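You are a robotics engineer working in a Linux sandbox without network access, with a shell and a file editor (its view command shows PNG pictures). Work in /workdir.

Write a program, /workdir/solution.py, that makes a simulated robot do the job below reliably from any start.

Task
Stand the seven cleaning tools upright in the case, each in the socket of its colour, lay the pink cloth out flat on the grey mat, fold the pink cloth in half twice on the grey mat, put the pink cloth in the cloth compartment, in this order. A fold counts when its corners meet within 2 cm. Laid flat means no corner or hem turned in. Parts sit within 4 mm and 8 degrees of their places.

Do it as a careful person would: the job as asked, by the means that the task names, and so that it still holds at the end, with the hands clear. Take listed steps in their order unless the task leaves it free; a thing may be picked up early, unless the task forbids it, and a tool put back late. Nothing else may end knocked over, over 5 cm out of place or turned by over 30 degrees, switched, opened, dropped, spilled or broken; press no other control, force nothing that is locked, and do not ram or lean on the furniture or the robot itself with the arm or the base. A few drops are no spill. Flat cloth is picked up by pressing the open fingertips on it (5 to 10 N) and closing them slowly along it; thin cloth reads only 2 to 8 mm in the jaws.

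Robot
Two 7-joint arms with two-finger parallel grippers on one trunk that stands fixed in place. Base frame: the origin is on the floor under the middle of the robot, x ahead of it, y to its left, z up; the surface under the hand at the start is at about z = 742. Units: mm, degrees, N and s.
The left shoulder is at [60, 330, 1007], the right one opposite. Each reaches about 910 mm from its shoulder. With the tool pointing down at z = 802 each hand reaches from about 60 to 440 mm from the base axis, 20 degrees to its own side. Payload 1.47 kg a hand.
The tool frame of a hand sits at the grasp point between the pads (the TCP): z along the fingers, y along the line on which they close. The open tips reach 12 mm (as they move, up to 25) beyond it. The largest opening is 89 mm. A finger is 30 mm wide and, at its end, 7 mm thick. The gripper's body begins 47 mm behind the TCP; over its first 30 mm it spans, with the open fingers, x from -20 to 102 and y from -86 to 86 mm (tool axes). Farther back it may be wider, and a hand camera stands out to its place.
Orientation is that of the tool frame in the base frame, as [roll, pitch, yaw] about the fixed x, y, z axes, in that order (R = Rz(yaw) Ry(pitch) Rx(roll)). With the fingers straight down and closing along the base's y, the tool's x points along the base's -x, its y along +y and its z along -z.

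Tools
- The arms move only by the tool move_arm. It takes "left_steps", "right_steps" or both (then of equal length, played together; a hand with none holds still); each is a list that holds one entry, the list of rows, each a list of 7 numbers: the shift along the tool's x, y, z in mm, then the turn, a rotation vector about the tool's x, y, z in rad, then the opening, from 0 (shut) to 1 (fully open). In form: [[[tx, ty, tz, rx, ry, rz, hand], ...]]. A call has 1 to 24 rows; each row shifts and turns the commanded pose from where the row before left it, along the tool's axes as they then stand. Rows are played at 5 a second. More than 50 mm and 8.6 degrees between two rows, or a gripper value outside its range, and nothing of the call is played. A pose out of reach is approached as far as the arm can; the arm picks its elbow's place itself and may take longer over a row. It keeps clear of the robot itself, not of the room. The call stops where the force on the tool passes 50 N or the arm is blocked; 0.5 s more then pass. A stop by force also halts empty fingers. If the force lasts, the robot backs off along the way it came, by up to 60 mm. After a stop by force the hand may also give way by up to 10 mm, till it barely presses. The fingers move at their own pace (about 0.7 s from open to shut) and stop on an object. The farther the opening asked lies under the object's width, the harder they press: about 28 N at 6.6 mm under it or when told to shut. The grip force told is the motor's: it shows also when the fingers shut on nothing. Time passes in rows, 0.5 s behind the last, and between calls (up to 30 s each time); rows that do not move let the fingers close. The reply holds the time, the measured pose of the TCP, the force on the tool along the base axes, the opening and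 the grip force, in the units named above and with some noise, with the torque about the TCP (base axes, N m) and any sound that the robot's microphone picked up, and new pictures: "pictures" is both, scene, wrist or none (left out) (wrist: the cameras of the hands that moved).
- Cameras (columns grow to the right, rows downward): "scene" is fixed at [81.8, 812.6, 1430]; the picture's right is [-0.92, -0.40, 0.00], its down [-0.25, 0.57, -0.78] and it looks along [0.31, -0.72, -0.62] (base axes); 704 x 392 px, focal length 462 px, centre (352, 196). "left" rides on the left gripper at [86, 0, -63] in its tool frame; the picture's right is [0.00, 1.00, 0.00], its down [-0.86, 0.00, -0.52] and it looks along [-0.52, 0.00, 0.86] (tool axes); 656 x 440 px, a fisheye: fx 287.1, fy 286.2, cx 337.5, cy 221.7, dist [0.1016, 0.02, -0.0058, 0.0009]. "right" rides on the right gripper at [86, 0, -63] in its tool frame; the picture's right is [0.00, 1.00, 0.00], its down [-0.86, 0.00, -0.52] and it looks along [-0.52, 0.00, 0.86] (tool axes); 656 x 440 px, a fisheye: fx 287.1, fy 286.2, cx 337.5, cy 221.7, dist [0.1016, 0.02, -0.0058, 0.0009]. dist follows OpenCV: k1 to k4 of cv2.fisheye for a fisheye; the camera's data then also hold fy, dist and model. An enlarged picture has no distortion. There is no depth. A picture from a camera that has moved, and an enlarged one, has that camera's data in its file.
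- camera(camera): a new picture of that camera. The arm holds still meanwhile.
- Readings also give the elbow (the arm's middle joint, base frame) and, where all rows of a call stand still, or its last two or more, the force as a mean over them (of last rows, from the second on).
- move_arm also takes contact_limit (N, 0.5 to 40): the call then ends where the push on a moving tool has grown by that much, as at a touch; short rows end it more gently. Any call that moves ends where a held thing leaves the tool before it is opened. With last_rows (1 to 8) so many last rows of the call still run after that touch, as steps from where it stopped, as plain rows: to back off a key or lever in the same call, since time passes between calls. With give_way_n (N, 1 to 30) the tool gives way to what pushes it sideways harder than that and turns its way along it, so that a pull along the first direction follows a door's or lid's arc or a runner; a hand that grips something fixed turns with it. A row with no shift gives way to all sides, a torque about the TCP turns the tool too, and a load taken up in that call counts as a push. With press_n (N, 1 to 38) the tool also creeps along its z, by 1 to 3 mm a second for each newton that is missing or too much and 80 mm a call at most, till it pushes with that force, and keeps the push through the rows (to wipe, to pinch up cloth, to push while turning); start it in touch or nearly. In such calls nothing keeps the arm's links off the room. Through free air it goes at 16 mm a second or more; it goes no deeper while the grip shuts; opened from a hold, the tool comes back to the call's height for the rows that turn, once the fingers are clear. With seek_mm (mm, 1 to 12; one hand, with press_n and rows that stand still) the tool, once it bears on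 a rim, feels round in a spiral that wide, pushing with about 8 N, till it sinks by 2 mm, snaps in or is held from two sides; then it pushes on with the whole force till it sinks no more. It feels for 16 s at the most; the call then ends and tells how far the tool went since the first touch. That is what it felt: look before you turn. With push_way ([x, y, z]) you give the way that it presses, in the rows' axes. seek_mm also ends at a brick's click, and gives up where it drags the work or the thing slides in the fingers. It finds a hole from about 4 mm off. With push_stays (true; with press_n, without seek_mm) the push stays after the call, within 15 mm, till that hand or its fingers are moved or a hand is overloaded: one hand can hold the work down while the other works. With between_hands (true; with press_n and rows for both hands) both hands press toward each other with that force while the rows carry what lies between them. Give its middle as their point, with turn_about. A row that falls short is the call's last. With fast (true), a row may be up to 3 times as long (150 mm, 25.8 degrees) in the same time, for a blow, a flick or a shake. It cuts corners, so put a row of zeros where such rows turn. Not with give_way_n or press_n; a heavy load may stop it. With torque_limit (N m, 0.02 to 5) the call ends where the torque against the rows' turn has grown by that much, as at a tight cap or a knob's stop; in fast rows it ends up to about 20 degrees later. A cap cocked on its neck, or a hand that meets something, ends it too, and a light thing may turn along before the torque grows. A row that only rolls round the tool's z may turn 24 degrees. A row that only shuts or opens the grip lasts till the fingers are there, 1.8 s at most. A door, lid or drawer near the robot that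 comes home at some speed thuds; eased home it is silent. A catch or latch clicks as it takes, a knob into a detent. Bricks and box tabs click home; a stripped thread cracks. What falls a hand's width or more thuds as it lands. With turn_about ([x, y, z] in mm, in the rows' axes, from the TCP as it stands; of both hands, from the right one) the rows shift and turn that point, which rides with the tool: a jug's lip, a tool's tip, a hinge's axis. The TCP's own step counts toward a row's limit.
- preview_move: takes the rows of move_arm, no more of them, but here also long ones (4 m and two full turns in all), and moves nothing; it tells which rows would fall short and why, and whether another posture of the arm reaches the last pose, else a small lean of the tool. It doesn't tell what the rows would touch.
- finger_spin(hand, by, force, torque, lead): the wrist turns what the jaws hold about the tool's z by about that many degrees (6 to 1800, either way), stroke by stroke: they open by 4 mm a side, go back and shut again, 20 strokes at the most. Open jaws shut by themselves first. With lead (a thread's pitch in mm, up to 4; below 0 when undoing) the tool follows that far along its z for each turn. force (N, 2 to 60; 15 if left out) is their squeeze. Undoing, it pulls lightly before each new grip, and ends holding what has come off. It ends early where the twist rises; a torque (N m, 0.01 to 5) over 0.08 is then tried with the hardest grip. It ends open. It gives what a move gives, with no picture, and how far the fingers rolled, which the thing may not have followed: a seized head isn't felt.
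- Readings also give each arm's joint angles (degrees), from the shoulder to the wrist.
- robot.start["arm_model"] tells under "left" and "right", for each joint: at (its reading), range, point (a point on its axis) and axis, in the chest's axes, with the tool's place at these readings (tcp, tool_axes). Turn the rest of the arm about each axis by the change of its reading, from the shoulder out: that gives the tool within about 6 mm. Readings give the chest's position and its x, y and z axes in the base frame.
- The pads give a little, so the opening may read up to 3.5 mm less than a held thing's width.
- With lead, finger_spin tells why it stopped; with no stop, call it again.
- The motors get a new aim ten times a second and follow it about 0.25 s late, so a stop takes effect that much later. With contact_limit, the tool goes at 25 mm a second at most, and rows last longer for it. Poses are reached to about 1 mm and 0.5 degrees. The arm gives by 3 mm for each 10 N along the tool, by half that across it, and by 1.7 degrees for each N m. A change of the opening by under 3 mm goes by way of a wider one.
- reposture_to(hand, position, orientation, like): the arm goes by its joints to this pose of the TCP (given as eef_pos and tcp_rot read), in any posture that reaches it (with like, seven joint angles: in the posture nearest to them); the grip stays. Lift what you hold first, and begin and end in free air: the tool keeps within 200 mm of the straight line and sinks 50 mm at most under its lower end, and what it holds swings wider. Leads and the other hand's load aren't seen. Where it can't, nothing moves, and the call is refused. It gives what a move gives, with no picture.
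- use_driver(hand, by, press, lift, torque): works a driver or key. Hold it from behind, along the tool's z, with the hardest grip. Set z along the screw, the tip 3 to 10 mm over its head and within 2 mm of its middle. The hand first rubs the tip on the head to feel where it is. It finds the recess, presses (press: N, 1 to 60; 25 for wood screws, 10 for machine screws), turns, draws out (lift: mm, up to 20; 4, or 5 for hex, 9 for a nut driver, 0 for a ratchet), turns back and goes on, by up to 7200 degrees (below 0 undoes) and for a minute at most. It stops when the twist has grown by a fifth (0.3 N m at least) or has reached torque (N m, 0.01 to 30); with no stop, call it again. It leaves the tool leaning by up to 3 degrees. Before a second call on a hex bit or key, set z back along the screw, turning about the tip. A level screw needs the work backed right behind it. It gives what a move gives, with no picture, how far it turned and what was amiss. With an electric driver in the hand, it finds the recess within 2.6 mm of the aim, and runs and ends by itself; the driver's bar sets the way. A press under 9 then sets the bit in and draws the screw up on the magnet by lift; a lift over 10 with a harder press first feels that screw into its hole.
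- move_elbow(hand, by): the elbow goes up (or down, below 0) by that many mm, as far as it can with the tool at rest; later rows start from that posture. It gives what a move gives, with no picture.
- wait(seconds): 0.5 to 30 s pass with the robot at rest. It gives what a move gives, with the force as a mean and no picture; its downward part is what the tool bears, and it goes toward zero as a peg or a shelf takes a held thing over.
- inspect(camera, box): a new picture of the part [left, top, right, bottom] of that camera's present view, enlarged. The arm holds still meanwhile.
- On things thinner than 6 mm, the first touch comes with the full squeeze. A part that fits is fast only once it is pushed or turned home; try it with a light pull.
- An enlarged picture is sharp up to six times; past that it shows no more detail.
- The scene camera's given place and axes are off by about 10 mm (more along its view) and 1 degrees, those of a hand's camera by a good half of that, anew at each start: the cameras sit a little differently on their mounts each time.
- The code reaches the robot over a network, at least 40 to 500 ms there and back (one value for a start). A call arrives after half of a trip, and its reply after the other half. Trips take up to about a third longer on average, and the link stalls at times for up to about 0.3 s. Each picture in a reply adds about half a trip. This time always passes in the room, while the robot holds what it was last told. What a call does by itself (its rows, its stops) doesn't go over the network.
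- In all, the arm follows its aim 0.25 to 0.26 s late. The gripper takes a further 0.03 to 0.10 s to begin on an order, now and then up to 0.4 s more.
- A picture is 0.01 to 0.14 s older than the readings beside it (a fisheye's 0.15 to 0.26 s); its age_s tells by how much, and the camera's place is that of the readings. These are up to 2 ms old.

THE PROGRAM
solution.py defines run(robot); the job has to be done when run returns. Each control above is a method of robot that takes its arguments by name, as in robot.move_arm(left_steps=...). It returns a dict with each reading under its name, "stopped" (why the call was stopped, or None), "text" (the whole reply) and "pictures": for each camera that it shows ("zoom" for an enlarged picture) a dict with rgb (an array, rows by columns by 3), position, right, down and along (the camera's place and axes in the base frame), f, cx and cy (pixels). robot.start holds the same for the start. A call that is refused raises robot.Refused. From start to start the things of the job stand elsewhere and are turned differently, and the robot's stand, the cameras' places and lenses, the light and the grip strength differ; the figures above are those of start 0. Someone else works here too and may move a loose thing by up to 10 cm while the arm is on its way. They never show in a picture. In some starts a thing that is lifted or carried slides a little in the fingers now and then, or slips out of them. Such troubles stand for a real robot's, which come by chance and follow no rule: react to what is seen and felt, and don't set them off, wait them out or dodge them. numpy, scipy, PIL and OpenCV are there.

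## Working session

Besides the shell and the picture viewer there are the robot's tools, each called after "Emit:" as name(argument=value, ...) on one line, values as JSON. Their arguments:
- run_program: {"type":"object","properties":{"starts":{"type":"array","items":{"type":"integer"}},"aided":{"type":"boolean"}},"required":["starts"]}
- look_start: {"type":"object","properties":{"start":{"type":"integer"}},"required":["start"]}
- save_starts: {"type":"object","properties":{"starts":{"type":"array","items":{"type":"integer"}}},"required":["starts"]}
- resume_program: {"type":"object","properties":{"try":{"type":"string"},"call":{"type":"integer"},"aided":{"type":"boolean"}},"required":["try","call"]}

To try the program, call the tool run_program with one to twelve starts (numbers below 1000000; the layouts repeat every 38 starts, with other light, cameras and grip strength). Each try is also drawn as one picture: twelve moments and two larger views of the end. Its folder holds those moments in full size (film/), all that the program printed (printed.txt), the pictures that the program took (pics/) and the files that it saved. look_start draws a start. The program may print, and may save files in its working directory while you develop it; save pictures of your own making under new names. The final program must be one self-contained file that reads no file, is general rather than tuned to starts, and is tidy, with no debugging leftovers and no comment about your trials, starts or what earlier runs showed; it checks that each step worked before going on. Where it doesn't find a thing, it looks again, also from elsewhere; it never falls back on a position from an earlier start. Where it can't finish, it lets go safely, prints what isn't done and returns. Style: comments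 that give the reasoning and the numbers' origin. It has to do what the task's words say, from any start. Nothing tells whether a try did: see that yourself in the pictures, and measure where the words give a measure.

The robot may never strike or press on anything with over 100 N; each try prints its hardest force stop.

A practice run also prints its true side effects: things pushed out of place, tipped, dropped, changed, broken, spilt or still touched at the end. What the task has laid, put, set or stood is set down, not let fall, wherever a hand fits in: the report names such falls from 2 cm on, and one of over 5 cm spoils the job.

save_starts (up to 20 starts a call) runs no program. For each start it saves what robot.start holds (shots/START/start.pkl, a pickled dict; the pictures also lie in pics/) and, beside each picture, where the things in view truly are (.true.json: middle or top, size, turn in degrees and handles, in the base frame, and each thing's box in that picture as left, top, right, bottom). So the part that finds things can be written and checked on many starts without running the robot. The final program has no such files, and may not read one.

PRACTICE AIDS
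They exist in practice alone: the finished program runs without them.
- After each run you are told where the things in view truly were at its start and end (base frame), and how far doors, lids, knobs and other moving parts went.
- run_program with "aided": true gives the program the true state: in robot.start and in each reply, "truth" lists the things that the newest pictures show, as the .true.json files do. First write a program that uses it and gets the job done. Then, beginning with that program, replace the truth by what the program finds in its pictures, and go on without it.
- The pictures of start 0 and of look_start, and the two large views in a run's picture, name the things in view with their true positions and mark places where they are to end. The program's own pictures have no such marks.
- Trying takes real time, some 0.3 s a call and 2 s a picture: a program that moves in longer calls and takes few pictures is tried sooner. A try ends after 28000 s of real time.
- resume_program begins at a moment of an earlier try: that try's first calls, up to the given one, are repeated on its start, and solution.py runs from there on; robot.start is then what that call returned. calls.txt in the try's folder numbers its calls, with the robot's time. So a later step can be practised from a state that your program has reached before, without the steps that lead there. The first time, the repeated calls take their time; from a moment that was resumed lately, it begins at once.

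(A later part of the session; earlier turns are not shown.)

View /workdir/w/a.png

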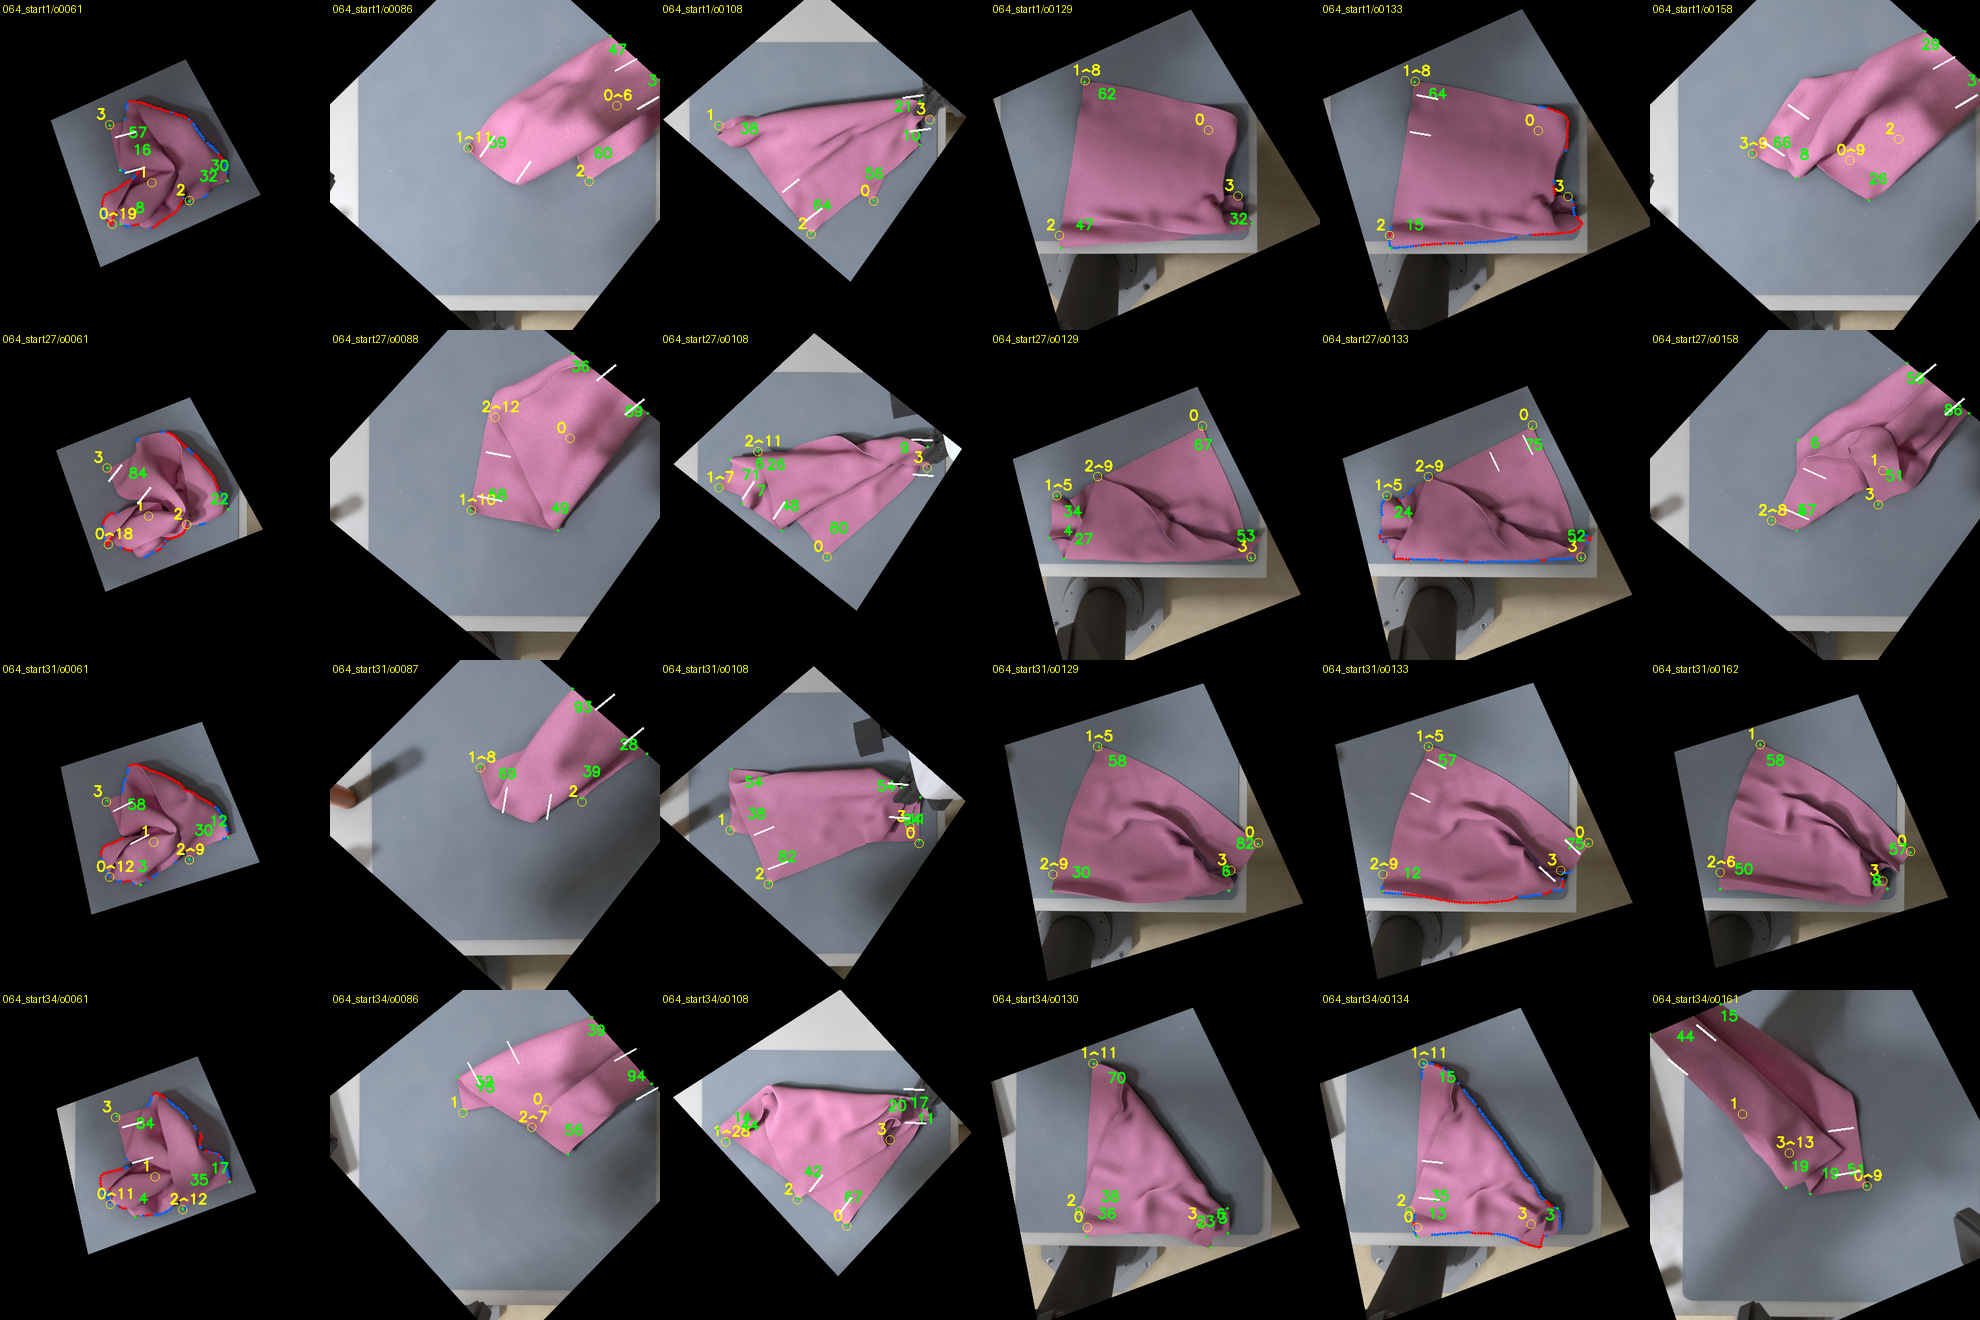

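```bash
cd /workdir; cat src/55_handling.py
```

```text
# ------------------------------------------------------------------------------------------
# Pinching cloth up, carrying it and laying it down
# ------------------------------------------------------------------------------------------
PINCH_GAP = 45.0    # from a narrower start, the pleat is too low to be held
FOLD_GAP = 58.0     # a taller pleat comes more evenly from both sides
HOVER = 55.0
PRESS, DRAW = 8.0, 5.0      # N on the cloth, to pinch it and to slide it
THINNEST = 0.7      # the fingers read under 0.3 mm on nothing and over 1 mm on cloth


def together(poses, rise=0.0, **options):
    """One leg of a move for several hands; a hand whose pose is None stays where it is."""
    return {hand: hand.to(pose and pose + rise * UP, **options)[hand] for hand, pose in poses.items()}


def arm_clearance(poses, gap):
    """The room between the two hands and arms (55 mm in radius, elbows up) at these poses."""
    shapes = []
    for hand, pose in poses.items():
        back = pose.to_local(hand.shoulder)
        wrist = pose.to_base(at_height(WRIST_ASIDE * unit(back[:2]), -WRIST_BACK))
        span, out = length(wrist - hand.shoulder), unit(wrist - hand.shoulder)
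        along = (UPPER_ARM ** 2 - FOREARM ** 2 + span ** 2) / (2 * span)
        elbow = hand.shoulder + along * out + np.sqrt(max(UPPER_ARM ** 2 - along ** 2, 0)) * unit(UP - out[2] * out)
        links = np.r_[np.linspace(pose.to_base(-WRIST_BACK * UP), wrist, 4), np.linspace(wrist, elbow, 14)]
        shapes.append([(pose.to_base(hand_points(hand, gap)[::3]), 0), (links, 55)])
    return min(cKDTree(a).query(b)[0].min() - radius_a - radius_b
               for (a, radius_a), (b, radius_b) in itertools.product(*shapes))


def pleat_poses(edge, tilts):
    """(cost, pose) for the ways to pinch a pleat into an edge, closing along it. Tilted inward,
    the fingers stand on their outer corners, just within the edge; otherwise on the inner ones."""
    for (rank, tilt), side in itertools.product(enumerate(tilts), (1, -1)):
        corner, inside = (-15, 6) if tilt > 0 else (15, 26 + tilt / 3)
        yield rank, Pose.putting(np.array([side * corner, 0, finger_reach(PINCH_GAP)]),
                                 at_height(edge.to_base((inside, 0)), MAT_Z),
                                 edge.turn + 90 - 90 * side, tilt * toward(edge.turn))


@dataclass(frozen=True)
class Hold:
    """The hands' poses on the cloth, with a frame between them whose x points to where the
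    cloth is to trail from them, and the share of a path's lean that there is room for."""
    frame: Frame
    poses: dict
    leaning: float = 1.0

    def moved(self, frame):
        """The same hold in another frame, which it gets to by the shorter turn."""
        frame = Frame(frame.middle, wrap(frame.turn, self.frame.turn))
        return Hold(frame, {hand: pose.moved_with(self.frame, frame) for hand, pose in self.poses.items()}, self.leaning)

    def at(self, frame, back=0.0, height=0.0, lean=0.0):
        """The poses when the hold is back short of another frame and that much higher, with
        the fingers leaning toward the trailing cloth as nearly as the arms allow."""
        poses = {}
        for hand, pose in self.moved(frame).poses.items():
            tip = pose.to_base(TIP) + at_height(back * toward(frame.turn), height)
            # One hand alone can turn the other way round instead.
            if len(self.poses) > 1 and abs(pose.yaw - hand.heading(tip)) > WRIST_TURN:
                raise Setback(f"the {hand.name} wrist can't turn that far")
            poses[hand] = hand.tip_pose(tip, pose.yaw, pose.lean + self.leaning * lean * toward(frame.turn))
        return poses

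    @property
    def present(self):
        """Where the frame of a one-handed hold has been taken to by now."""
        (hand, pose), = self.poses.items()
        start, now = (Frame(each.to_base(TIP)[:2], each.yaw) for each in (pose, hand.pose))
        return Frame(now.to_base(start.to_local(self.frame.middle)), self.frame.turn + now.turn - start.turn)

    @property
    def width(self):
        return length(np.subtract(*(pose.to_base(TIP)[:2] for pose in self.poses.values())))

    def widened(self, by):
        """The same hold with each hand that much further from the middle."""
        middle = np.mean([pose.to_base(TIP) for pose in self.poses.values()], axis=0)
        return replace(self, poses={hand: pose + by * unit(at_height(pose.to_base(TIP) - middle, 0))
                                    for hand, pose in self.poses.items()})


class Handler:
    """The motions that all work on the cloth is made of."""

    def __init__(self, site):
        self.site, self.rig = site, site.rig

    # -------------------------------------------------------------------------- planning
    def crowding(self, poses, gap=0.0):
        """0 where the hands have ample room at these poses, and infinite where they have none."""
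        for hand, pose in poses.items():
            if (not hand.reaches(pose) or abs(wrap(pose.yaw - hand.heading(pose.tcp))) > WRIST_TURN - 14
                    or self.site.clearance((pose + 6 * UP).to_base(hand_points(hand, gap))) < 5):
                return np.inf
        room = arm_clearance(poses, gap) if len(poses) > 1 else np.inf
        return max(40 - room, 0) / 10 if room > 15 else np.inf

    def pinches(self, options, gap=FOLD_GAP):
        """(cost, poses) for the combinations of each hand's options that there is room for."""
        usable = [[(cost, hand, Pose(pose.tcp, wrap(pose.yaw, hand.heading(pose.tcp)), pose.lean)) for cost, pose in choices
                   if self.holding(hand) or hand.reaches(pose + 50 * UP) and self.crowding({hand: pose}, gap) == 0][:6]
                  for hand, choices in options.items()]
        for combination in itertools.product(*usable):
            poses = {hand: pose for _, hand, pose in combination}
            cost = sum(cost + (wrap(pose.yaw - hand.heading(pose.tcp)) / 170) ** 4 for cost, hand, pose in combination)
            cost += self.crowding(poses, gap)
            if len(poses) > 1 and arm_clearance({hand: pose + (0 if self.holding(hand) else HOVER) * UP
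                                                 for hand, pose in poses.items()}, gap) < 5:
                continue
            if cost < np.inf:
                yield cost, poses

    def place(self, turn, shape, stations, shift=(0, 0)):
        """The cost and the best frame with that turn for laying down a shape: on the mat, still
        well within it after a shift, and with each hand's stations in its easy reach. All of
        these are given in that frame."""
        mat, turned = self.site.mat, Frame(np.zeros(2), turn)
        middles = level_grid(mat.middle, 190, 0, 5).reshape(-1, 1, 3)[..., :2]
        laid, shifted = (mat.to_local(middles + turned.to_base(points)) for points in (shape, np.add(shape, shift)))
        cost = ((np.maximum(np.abs(laid) + 15 - MAT_SIZE / 2, 0) / 4) ** 2
                + (np.maximum(np.abs(shifted) + 35 - MAT_SIZE / 2, 0) / 25) ** 2).sum(axis=(1, 2))
        cost += length(shifted.mean(axis=1)) / 300
        for hand, points in stations.items():
            distance = length(middles + turned.to_base(points) - hand.shoulder[:2])
            cost += ((np.maximum(distance - 660, 0) / 50) ** 2 + (np.maximum(310 - distance, 0) / 25) ** 2).sum(axis=1)
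        return cost.min(), Frame(middles[np.argmin(cost), 0], turn)

    def choose(self, plans, path, purpose):
        """Hold and goal of the best (cost, hold, goal), counting the room along the path too."""
        least, best = np.inf, None
        plans = [(cost + 4 * (1 - leaning), replace(hold, leaning=leaning), goal)
                 for cost, hold, goal in plans for leaning in (1, 0.6, 0.2)]
        for cost, hold, goal in sorted(plans, key=lambda plan: plan[0]):
            if cost >= least:
                break
            with suppress(Setback):
                cost += max(self.crowding(hold.at(goal, *station)) for station in (path[0], *path[-2:]))
                if cost < least:
                    least, best = cost, (hold, goal)
        if best is None:
            raise NoRoom(f"there is no room to {purpose}")
        return best

    # -------------------------------------------------------------------------- moving
    def holding(self, hand):
        return hand.asked_gap < 1 and hand.gap > THINNEST

    def check_hold(self, hands):
        if not all(self.holding(hand) for hand in hands):
            raise Slipped("the cloth is not between the fingers")

    def hover(self, hold, outline, gap=PINCH_GAP):
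        """Brings the open hands over their places and makes sure that the cloth is still there."""
        hands = [hand for hand in self.rig.hands if hand in hold.poses and not self.holding(hand)]
        for hand in self.rig.hands:
            if hand not in hold.poses and not self.holding(hand):
                self.rig.rest(hand)
        # The hand that is over the mat goes first, and each comes in from its own side.
        for hand in sorted(hands, key=lambda hand: length(hand.tip[:2] - outline.middle)):
            self.site.travel(hand, hold.widened(15).at(hold.frame, height=HOVER + 15)[hand], gap)
        self.rig.settle()
        if len(hands) == len(hold.poses) and not outline.still_in(hands[-1].look()):
            raise Setback("the cloth is no longer where it was")
        return {hand: hold.poses[hand] for hand in hands}

    def press(self, poses, force):
        self.rig.move(together(poses, 30, stride=20), together(poses, 15, stride=15))
        self.rig.move(together(poses, 5, stride=10))
        self.rig.move(together(dict.fromkeys(poses), rows=8), press_n=force)

    def gather(self, hands, force=PRESS, slide=np.zeros(3)):
        """Closes the pressing fingers slowly, while the hand slides so far, and lifts a little."""
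        rig = self.rig
        rig.move(together({hand: hand.pose + slide for hand in hands}, gap=0, rows=10),
                 together(dict.fromkeys(hands), rows=2), press_n=force)
        closed = {hand: hand.pose for hand in hands}
        rig.move(together(closed, 10, stride=5), together(closed, 30, stride=15))
        self.check_hold(hands)

    def pinch(self, poses):
        self.press(poses, PRESS)
        self.gather(poses)

    def hoist(self, hold, goal, back, height, over):
        """Lifts the cloth till it hangs, moving over it by that much so as not to drag it, and
        takes it to where laying it down begins."""
        start, end = hold.frame.to_base((over, 0)), goal.to_base((back, 0))
        frames = [Frame(start + share * (end - start), hold.frame.turn + share * (goal.turn - hold.frame.turn))
                  for share in np.linspace(0, 1, 6 if len(hold.poses) > 1 else 2)]
        self.rig.move(together(hold.at(hold.frame, over / 2, height / 2), stride=25),
                      *(together(hold.at(frame, 0, height), stride=25) for frame in frames))
        self.check_hold(hold.poses)

    def stretch(self, hold, goal, back, height):
        """Moves the hands apart till the cloth between them is taut, and eases it a little."""
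        if not self.rig.move(together(hold.widened(45).at(goal, back, height), stride=4), contact_limit=2):
            raise Slipped("the cloth did not come taut")
        taut = Hold(goal, {hand: hand.pose for hand in hold.poses})
        hold = hold.widened((taut.width - hold.width - 4) / 2)
        self.rig.move(together(hold.at(goal, back, height)))
        return hold

    def lay(self, hold, goal, path):
        """Lets the cloth come to rest, then draws it down along the path."""
        rig = self.rig
        rig.move(together(hold.at(goal, *path[0]), stride=25), together(dict.fromkeys(hold.poses), rows=3))
        rig.move(*(together(hold.at(goal, *station), stride=np.clip(before[1] / 8, 10, 25))
                   for before, station in zip(path, path[1:])))
        self.check_hold(hold.poses)

    def release(self, hands):
        """Opens the fingers a little and rises. Leaning fingers first draw out sideways, or the
        lower one would lift the cloth again."""
        poses, drawn = {hand: hand.pose + 6 * UP for hand in hands}, {}
        for hand, pose in poses.items():
            across = unit(at_height(pose.axes[:, 1], 0))
            drawn[hand] = hand.raised(pose + -75 * (pose.axes[:, 2] @ across) * across, 4)
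        self.rig.move(together(poses, gap=20, rows=3), together(drawn, stride=10))
        self.rig.move(together({hand: hand.raised(pose, 80) for hand, pose in drawn.items()}, stride=25))

    def draw(self, hands, frame, ahead, apart):
        """Draws the cloth that trails from the frame along under the pressing fingers, which
        also move apart, and takes the hands off it."""
        def present():
            return Hold(frame, {hand: hand.pose for hand in hands})

        self.rig.move(together(present().widened(apart).at(frame, -ahead), stride=6), press_n=DRAW)
        self.rig.move(together(present().at(frame, height=20), stride=10), together(present().at(frame, height=95)))
```

```bash
cd /workdir; cat src/60_cloth.py
```

```text
# ------------------------------------------------------------------------------------------
# Spreading the cloth
# ------------------------------------------------------------------------------------------
# Standing on their corners, the fingers take the cloth along; standing flat, they often slide.
INWARD_TILT = (12, 20, 28)
ANY_TILT = (*INWARD_TILT, 0, -12, -22, -32)
# Ways of laying hanging cloth down, as (distance from the end, height, lean). The hands go
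# further than the cloth is long, so that its end is dragged a little and can't tuck under.
STRIP_PATH = ((420, 370, 0), (310, 325, 0), (170, 225, 0), (0, 150, 0))
TRIANGLE_PATH = ((300, 230, 0), (215, 180, 0), (100, 110, 0), (25, 45, 15), (0, 15, 25))
SHEET_PATH = ((290, 235, 0), (215, 190, 0), (100, 115, 0), (25, 50, -10), (-8, 28, -20), (0, 10, -15))


def rectangle(near, far, half):
    return np.array([(near, -half), (far, -half), (far, half), (near, half)], float)


# Where the cloth ends up, from the line between the hands.
TRIANGLE = np.array([(0, -150), (0, 150), (200, 0)])
SHEET = rectangle(-20, CLOTH_SIZE - 60, HALF)
SHEET_TURNS = np.arange(-10, 11, 5)     # more would not fit on the mat


class Spreader(Handler):
    """Gets the cloth from any heap to lying flat on the mat.

    One hand takes it beside a free corner and draws it out into a strip, whose far end is the
    opposite corner. Laid down by these two, it forms a triangle with a third corner at the apex.
    Held beside two neighbouring corners, it hangs open and is laid out."""

    def __init__(self, site):
        super().__init__(site)
        self.known_corners = []     # where the last step has left corners of the cloth
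        self.pulls = []             # the ends of the laid sheet that are yet to be pulled
        self.relaid = False         # whether the last step was to lay it out by two corners

    def overview(self, hand):
        """A view from over the mat, and the cloth's rough outline in it."""
        rig, mat = self.rig, self.site.mat
        if not self.holding(rig.other(hand)):
            rig.rest(rig.other(hand))
        with suppress(FellShort):
            rig.move(hand.to(hand.view_pose(at_height(mat.middle, MAT_Z), 420, above=18), OPEN))
        rig.settle()
        return Outline.seen(hand.look(), mat.middle, 450)

    def look(self, hand=None, heights=False):
        """The outline of the cloth on the mat; its heights take three more views."""
        rig, hand = self.rig, hand or self.rig.right
        outline = self.overview(hand)
        if outline is None or np.any(np.abs(self.site.mat.to_local(outline.middle)) > MAT_SIZE / 2):
            raise Astray("the cloth is not on the mat")
        view = hand.look_closely(outline.grown(12))
        outline = Outline.seen(view, outline.middle, 240) or outline
        if heights:
            others = []
            for slant, aside in ((28, 0), (-12, 26), (-12, -26)):
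                rig.move(hand.to(hand.view_pose(at_height(outline.middle, MAT_Z), 380, slant, above=18, aside=aside)))
                rig.settle()
                others.append(hand.look_closely(outline.grown(20)))
            outline.measure_heights(view, others)
        return outline

    def likelihood(self, corner):
        return corner.promise + any(length(corner.at - known) < 45 for known in self.known_corners) / 2

    def pair_holds(self, edges, tilts, sides=(1, -1)):
        """(cost, hold) for the ways in which the two hands can pinch pleats into two edges.
        The cloth is to trail to the left (side 1) or the right (-1) of the line between them."""
        middle, line = (edges[0].middle + edges[1].middle) / 2, bearing(edges[1].middle - edges[0].middle)
        ahead = np.mean([hand.heading(middle) for hand in self.rig.hands])
        hands = self.rig.hands[::-1] if wrap(line - ahead) > 0 else self.rig.hands
        for cost, poses in self.pinches({hand: pleat_poses(edge, tilts) for hand, edge in zip(hands, edges)}):
            for side in sides:
                yield cost, Hold(Frame(middle, line + 90 * side), poses)

    def plans(self, holds, turns, shape, path, sequel=lambda goal: 0, shift=(0, 0)):
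        """(cost, hold, goal) for laying each hold down with each turn that leaves the arms
        uncrossed. sequel gives what the next step will cost from there."""
        places = {}
        for (cost, hold), turn in itertools.product(holds, turns):
            tips = {hand: hold.frame.to_local(pose.to_base(TIP)) for hand, pose in hold.poses.items()}
            if tips[self.rig.left][1] * np.cos(np.radians(turn)) <= 0:
                continue
            if turn not in places:
                stations = {hand: [tip, tip + (0.85 * path[0][0], 0)] for hand, tip in tips.items()}
                strain, goal = self.place(turn, shape, stations, shift)
                places[turn] = strain + sequel(goal), goal.middle
            strain, middle = places[turn]
            yield cost + strain, hold, Frame(middle, wrap(turn, hold.frame.turn))

    def first_hold(self, outline):
        """The best one-handed hold beside a free corner, and whether that corner lies back along
        the outline (way 1) or ahead (-1). Failing that, a hold away from any corner."""
        edges, options = [], []
        for corner, way in itertools.product(outline.corners[:5], (1, -1)):
            edge, doubt = outline.edge(corner.along + way * OFF_CORNER)
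            short = max(OFF_CORNER - corner.runs[int(way < 0)], 0)
            edges.append((doubt - 2 * self.likelihood(corner) + short / 30, edge, way))
        for along in np.arange(0, len(outline.points) * OUTLINE_PITCH, 30):
            edges.append((*outline.edge(along)[::-1], 1))
        for doubt, edge, way in sorted(edges, key=lambda entry: entry[0]):
            if len(options) < 12 and outline.off_corners(edge):
                options += [(doubt + cost / 20 + way * hand.side / 10 + hand.side / 10, Hold(edge, poses), way)
                            for hand in self.rig.hands for cost, poses in self.pinches({hand: pleat_poses(edge, ANY_TILT)})]
        if not options:
            raise Astray("no edge of the cloth can be reached")
        return min(options, key=lambda option: option[0])[1:]

    def draw_out(self, hold, twist):
        """Lifts the cloth by one hand and drags its lower end into the other one's reach."""
        (hand,), hold, plans = hold.poses, hold.moved(hold.present), []
        for turn in range(50, 151, 10):
            cost, goal = self.place(-hand.side * turn, [(80, 0), (200, -90), (200, 90), (300, -90), (300, 90), (370, 0)],
                                    {hand: [(0, 0), (360, 0)], self.rig.other(hand): [(200, -50), (200, 50)]})
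            plans += [(cost + abs(turn - 100) / 100 + abs(off) / 30,
                       Hold(Frame(hold.frame.middle, hold.frame.turn + twist + off), hold.poses), goal)
                      for off in range(-60, 61, 20)]
        hold, goal = self.choose(plans, STRIP_PATH, "draw the cloth out")
        self.hoist(hold, goal, *STRIP_PATH[0][:2], over=80)
        self.lay(hold, goal, STRIP_PATH)
        return goal

    def far_edges(self, hand, strip):
        """Looks at the free end of a strip for places beside the corner there, which may be
        curled or half hidden. This hold only has to stretch the strip, so any near it will do."""
        end = strip.to_base((220, 0))
        with suppress(FellShort):
            self.rig.move(hand.to(hand.view_pose(at_height(end, MAT_Z), 300, 10), OPEN))
        self.rig.settle()
        outline = Outline.seen(hand.look_closely(at_height(strip.to_base(rectangle(60, 340, 130)), MAT_Z)), end, 200)
        if outline is None:
            raise Slipped("the cloth is not where it was laid")
        distances = length(outline.points - strip.middle) * (strip.to_local(outline.points)[:, 0] > 60)
        if distances.max() < 140:
            raise Setback("the cloth hangs bunched up")
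        ends = [corner.along for corner in outline.corners
                if corner.promise > 0.2 and length(corner.at - strip.middle) > distances.max() - 15]
        edges = [outline.edge(along + way * OFF_CORNER) for along in (*ends, np.argmax(distances) * OUTLINE_PITCH) for way in (1, -1)]
        log('far', distances.max(), [(round(c.promise, 2), strip.to_local(c.at), c.runs) for c in outline.corners if c.along in ends], [round(e[1], 2) for e in edges])
        return outline, [edge for edge, _ in sorted(edges, key=lambda option: option[1]) if outline.off_corners(edge)]

    def apex_edges(self, hand):
        """Looks for the free corner at the end of the hem that begins by the other hand, and for
        the place beside it on its other hem."""
        outline, edges = self.look(hand), []
        for corner in outline.corners:
            offset = self.rig.other(hand).tip[:2] - corner.at
            facing = corner.sides @ unit(offset)
            edge, doubt = outline.edge(corner.along + (1, -1)[np.argmin(facing)] * OFF_CORNER)
            if corner.promise > 0.2 and 170 < length(offset) < 280 and facing.max() > 0.9 and doubt < 0.7:
                log('apex', corner.promise, length(offset), facing, doubt)
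                edges.append((abs(length(offset) - 245) / 40 + doubt - corner.promise, edge))
        return outline, [edge for _, edge in sorted(edges, key=lambda option: option[0])]

    def join(self, anchor, outline, edges, side, width, turns, shape, path, **wishes):
        """The free hand joins the anchoring one on one of these edges, and they lay the cloth
        down, trailing to the left (side 1) or right (-1) of the line from the anchor to the
        other hand. Returns hold and goal, or None if there is no way to."""
        first, = anchor.poses
        second = self.rig.other(first)
        for edge in edges:
            line = bearing(edge.middle - first.tip[:2])
            frame = Frame((edge.middle + first.tip[:2]) / 2, line + 90 * side)
            options = self.pinches({first: [(0, first.pose)], second: pleat_poses(edge, ANY_TILT)})
            for _, poses in sorted(options, key=lambda option: option[0]):
                # Each hand will turn its pleat to run toward the other.
                twists = {first: line - anchor.present.turn, second: line + 180 - edge.turn}
                slack = Hold(frame, {hand: Pose.putting(TIP, at_height(pose.to_base(TIP), MAT_Z), pose.yaw + wrap(twists[hand]),
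                                                        INWARD_TILT[0] * toward(line + 180 * (hand is second)))
                                     for hand, pose in poses.items()})
                plans = self.plans([(0, slack.widened((width - slack.width) / 2))],
                                   turns + 90 * (side - first.side), shape, path, **wishes)
                try:
                    hold, goal = self.choose(plans, path, "lay the cloth down")
                except NoRoom:
                    continue
                self.pinch(self.hover(Hold(frame, poses), outline))
                return self.lay_taut(hold, goal, path), goal
        return None

    def lay_taut(self, hold, goal, path):
        back, height = path[1][0], path[0][1]
        slack = hold.widened((length(self.rig.left.tip - self.rig.right.tip) - hold.width) / 2 - 6)
        self.hoist(slack, goal, back, height, over=HALF / 2)
        hold = self.stretch(hold, goal, back, height)
        self.lay(hold, goal, path)
        return hold

    def leave_sheet(self, hold, goal, side=1):
        """The sheet is least tidy where it was held, most so on the left (side 1) or the right of
        the way it trails. So it is first pulled away from there."""
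        self.release(hold.poses)
        turn = 90 * round(goal.turn / 90)
        self.pulls, self.known_corners = [turn - 90 * side * k for k in range(2, 8)], []

    def open_up(self, outline):
        """From a heap by way of strip and triangle to the open sheet."""
        anchor, way = self.first_hold(outline)
        first, = anchor.poses
        second = self.rig.other(first)

        def apex_cost(goal):
            """Will the second arm get past the first one to the apex?"""
            tips = {first: (0, 150 * way), second: (160, -20 * way)}
            poses = {hand: Pose.putting(TIP, at_height(goal.to_base(tip), MAT_Z + HOVER * (hand is second)),
                                        hand.heading(goal.middle)) for hand, tip in tips.items()}
            return (max(40 - arm_clearance(poses, 0), 0) / 10
                    + max(length((poses[second].tcp - second.shoulder)[:2]) - 660, 0) / 15)

        log('anchor', first.name, way, anchor.frame.middle)
        self.pinch(self.hover(anchor, outline))
        self.known_corners = []
        for twist in (0, 60, -60):
            seen = self.far_edges(second, self.draw_out(anchor, twist))
            if self.join(anchor, *seen, way, 300, way * np.arange(-40, 21, 10), TRIANGLE, TRIANGLE_PATH, sequel=apex_cost):
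                self.known_corners = [second.tip[:2]]
                self.release([second])
                laid = self.join(anchor, *self.apex_edges(second), -way, 245, SHEET_TURNS, SHEET, SHEET_PATH, shift=(100, 40 * way))
                return self.leave_sheet(*laid, -way) if laid else self.release([first])
            self.rig.rest(second)
        raise Setback("the second hand found no place on the cloth")

    def lay_by_end(self, outline):
        """Lays the cloth out anew from two free corners with a whole hem between them, held
        beside them on their other hems. Tells whether there were such corners."""
        options = []
        for first, second in outline.hems():
            edges, doubts = zip(outline.edge(first.along - OFF_CORNER), outline.edge(second.along + OFF_CORNER))
            likelihood = self.likelihood(first) + self.likelihood(second)
            log('end', first.at, second.at, doubts, likelihood)
            # On a cloth that is nearly open, even a curled corner is surely one of its own.
            if max(doubts) < 1 + outline.share and likelihood > 1 - outline.share:
                plans = self.plans(self.pair_holds(edges, ANY_TILT, (1,)), np.r_[SHEET_TURNS, SHEET_TURNS + 180],
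                                   SHEET, SHEET_PATH, shift=(100, 0))
                with suppress(NoRoom):
                    options.append((sum(doubts) - likelihood, *self.choose(plans, SHEET_PATH, "lay the cloth out")))
        if options:
            _, hold, goal = min(options, key=lambda option: option[0])
            self.pinch(self.hover(hold, outline))
            self.leave_sheet(self.lay_taut(hold, goal, SHEET_PATH), goal)
        return bool(options)

    def on_mat(self, points, margin=0.0):
        return np.all(np.abs(self.site.mat.to_local(points)) < MAT_SIZE / 2 - margin)

    def pull(self, outline, turn):
        """Slides the sheet so that it trails with that bearing, by the leading corners or else
        by the middle between them. The mat holds the rest back, which takes out ridges and
        unrolls a hem that is tucked under."""
        k = outline.side_before(turn)
        frame = Frame(outline.mid_side(k).middle, turn)
        inward, along = frame.to_local(outline.points).T
        # A short side may have a corner tucked under, where pressing would leave a crease.
        lacking = CLOTH_SIZE - outline.sides[k]
        aside = max(outline.sides[k] / 2 - 25 - max(1.5 * lacking, 0), 80)

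        def touches(hand, station):
            point = at_height(frame.to_base((inward[np.abs(along - station) < 15].min() + 24, station)), MAT_Z)
            for outward, yaw in itertools.product((0, 15, -15, 28, -28, 42), (turn, turn + 180)):
                lean = 10 * toward(turn) + outward * toward(hand.heading(point))
                yield abs(outward) / 40, Pose.putting(TIP, point + corner_drop(length(lean)) * UP, yaw, lean)

        (left, right), gaps = self.rig.hands, {1: 70, 2: 0}
        room = MAT_SIZE / 2 @ np.abs(toward(turn)) - frame.to_local(self.site.mat.middle)[0] + inward.min() - 20
        longest = np.clip(room, 60 if outline.share < 0.95 else 10, 110)
        plans = [(cost - 3 * len(poses) - way / 20, Hold(frame, poses), Frame(frame.to_base((-way, 0)), turn))
                 for stations in ({left: aside, right: -aside}, {left: -aside, right: aside}, {left: 0}, {right: 0})
                 for cost, poses in self.pinches({hand: touches(hand, at) for hand, at in stations.items()}, gaps[len(stations)])
                 for way in np.arange(longest, 9, -15)]
        hold, goal = self.choose(plans, ((0, 0, 0),), "pull the cloth smooth")
        log('pull', turn, length(goal.middle - frame.middle), aside, [h.side * int(length(p.lean)) for h, p in hold.poses.items()])
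        self.press(self.hover(hold, outline, gaps[len(hold.poses)]), DRAW)
        self.draw(hold.poses, frame, length(goal.middle - frame.middle), np.clip(lacking / 2 + 5, 3, 10))

    def is_flat(self, outline):
        """A hem turned in takes 20 mm off two sides, and a corner turned in leaves 15 missing.
        While many pulls are still to come, even low ridges are not put up with."""
        log('flat?', outline.share, outline.sides, outline.missing)
        leeway = 1 - len(self.pulls) / 12
        return (outline.share > 0.95 and np.all(np.abs(outline.sides - CLOTH_SIZE) < 15 * leeway)
                and outline.missing.max() < 10 * leeway and self.on_mat(outline.points))

    def spread(self, outline):
        """Takes the cloth one step nearer to lying flat."""
        if self.pulls and outline.share > 0.7:
            return self.pull(outline, self.pulls.pop(0))
        self.pulls, outline = [], self.look(heights=True)
        # If laying it out by two corners has left it doubled, they were not its own.
        self.relaid = (outline.share > 0.7 or not self.relaid) and self.lay_by_end(outline)
        if not self.relaid:
            self.open_up(outline)

    def fetch(self):
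        """Brings the cloth from wherever it lies to the middle of the mat."""
        site, rig = self.site, self.rig
        rig.rest(rig.right)
        outline = site.search(rig.left, lambda view: Outline.seen(view, site.mat.to_base(TABLE_FROM_MAT.mean(axis=0)), 480), "cloth")
        middle = outline.points.mean(axis=0)
        places = (middle + np.array([0.0, 0.4, 0.8])[:, None, None] * (outline.points[::150] - middle)).reshape(-1, 2)
        for place, hand in itertools.product(places[site.on_table(places, 30)], rig.hands):
            heading, point = hand.heading(place), at_height(place, site.ground(place))
            options = [(0, Pose.putting(finger_reach(PINCH_GAP) * UP, point + corner_drop(tilt) * UP, heading, tilt * toward(heading)))
                       for tilt in (*INWARD_TILT, -12, 40)]
            for _, poses in self.pinches({hand: options}):
                hold = Hold(Frame(place, heading), poses)
                self.pinch(self.hover(hold, outline))
                return self.let_go()
        raise Setback("the cloth is out of reach")

    def let_go(self):
        """Lays what the hands hold on the mat and takes them clear. It is lowered on a slope,
        since it would coil up into a tight heap if it came straight down."""
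        rig, mat = self.rig, self.site.mat
        hands = [hand for hand in rig.hands if self.holding(hand)]
        for hand in rig.hands:
            if hand not in hands:
                rig.move(hand.to(gap=max(hand.asked_gap, 20)))
                rig.rest(hand)
        if hands:
            middle = np.mean([hand.tip for hand in hands], axis=0)
            way, height = (np.array([115, -115 * hands[0].side]), 360) if len(hands) == 1 else (np.array([100, 0]), 240)
            stations = at_height(middle, MAT_Z + height), at_height(mat.middle + way, MAT_Z + height), at_height(mat.middle - way, MAT_Z + 22)
            rig.move(*(together({hand: hand.tip_pose(hand.tip - middle + station, hand.pose.yaw) for hand in hands}, stride=20)
                       for station in stations))
            self.release(hands)
        for hand in hands:
            rig.rest(hand)
```

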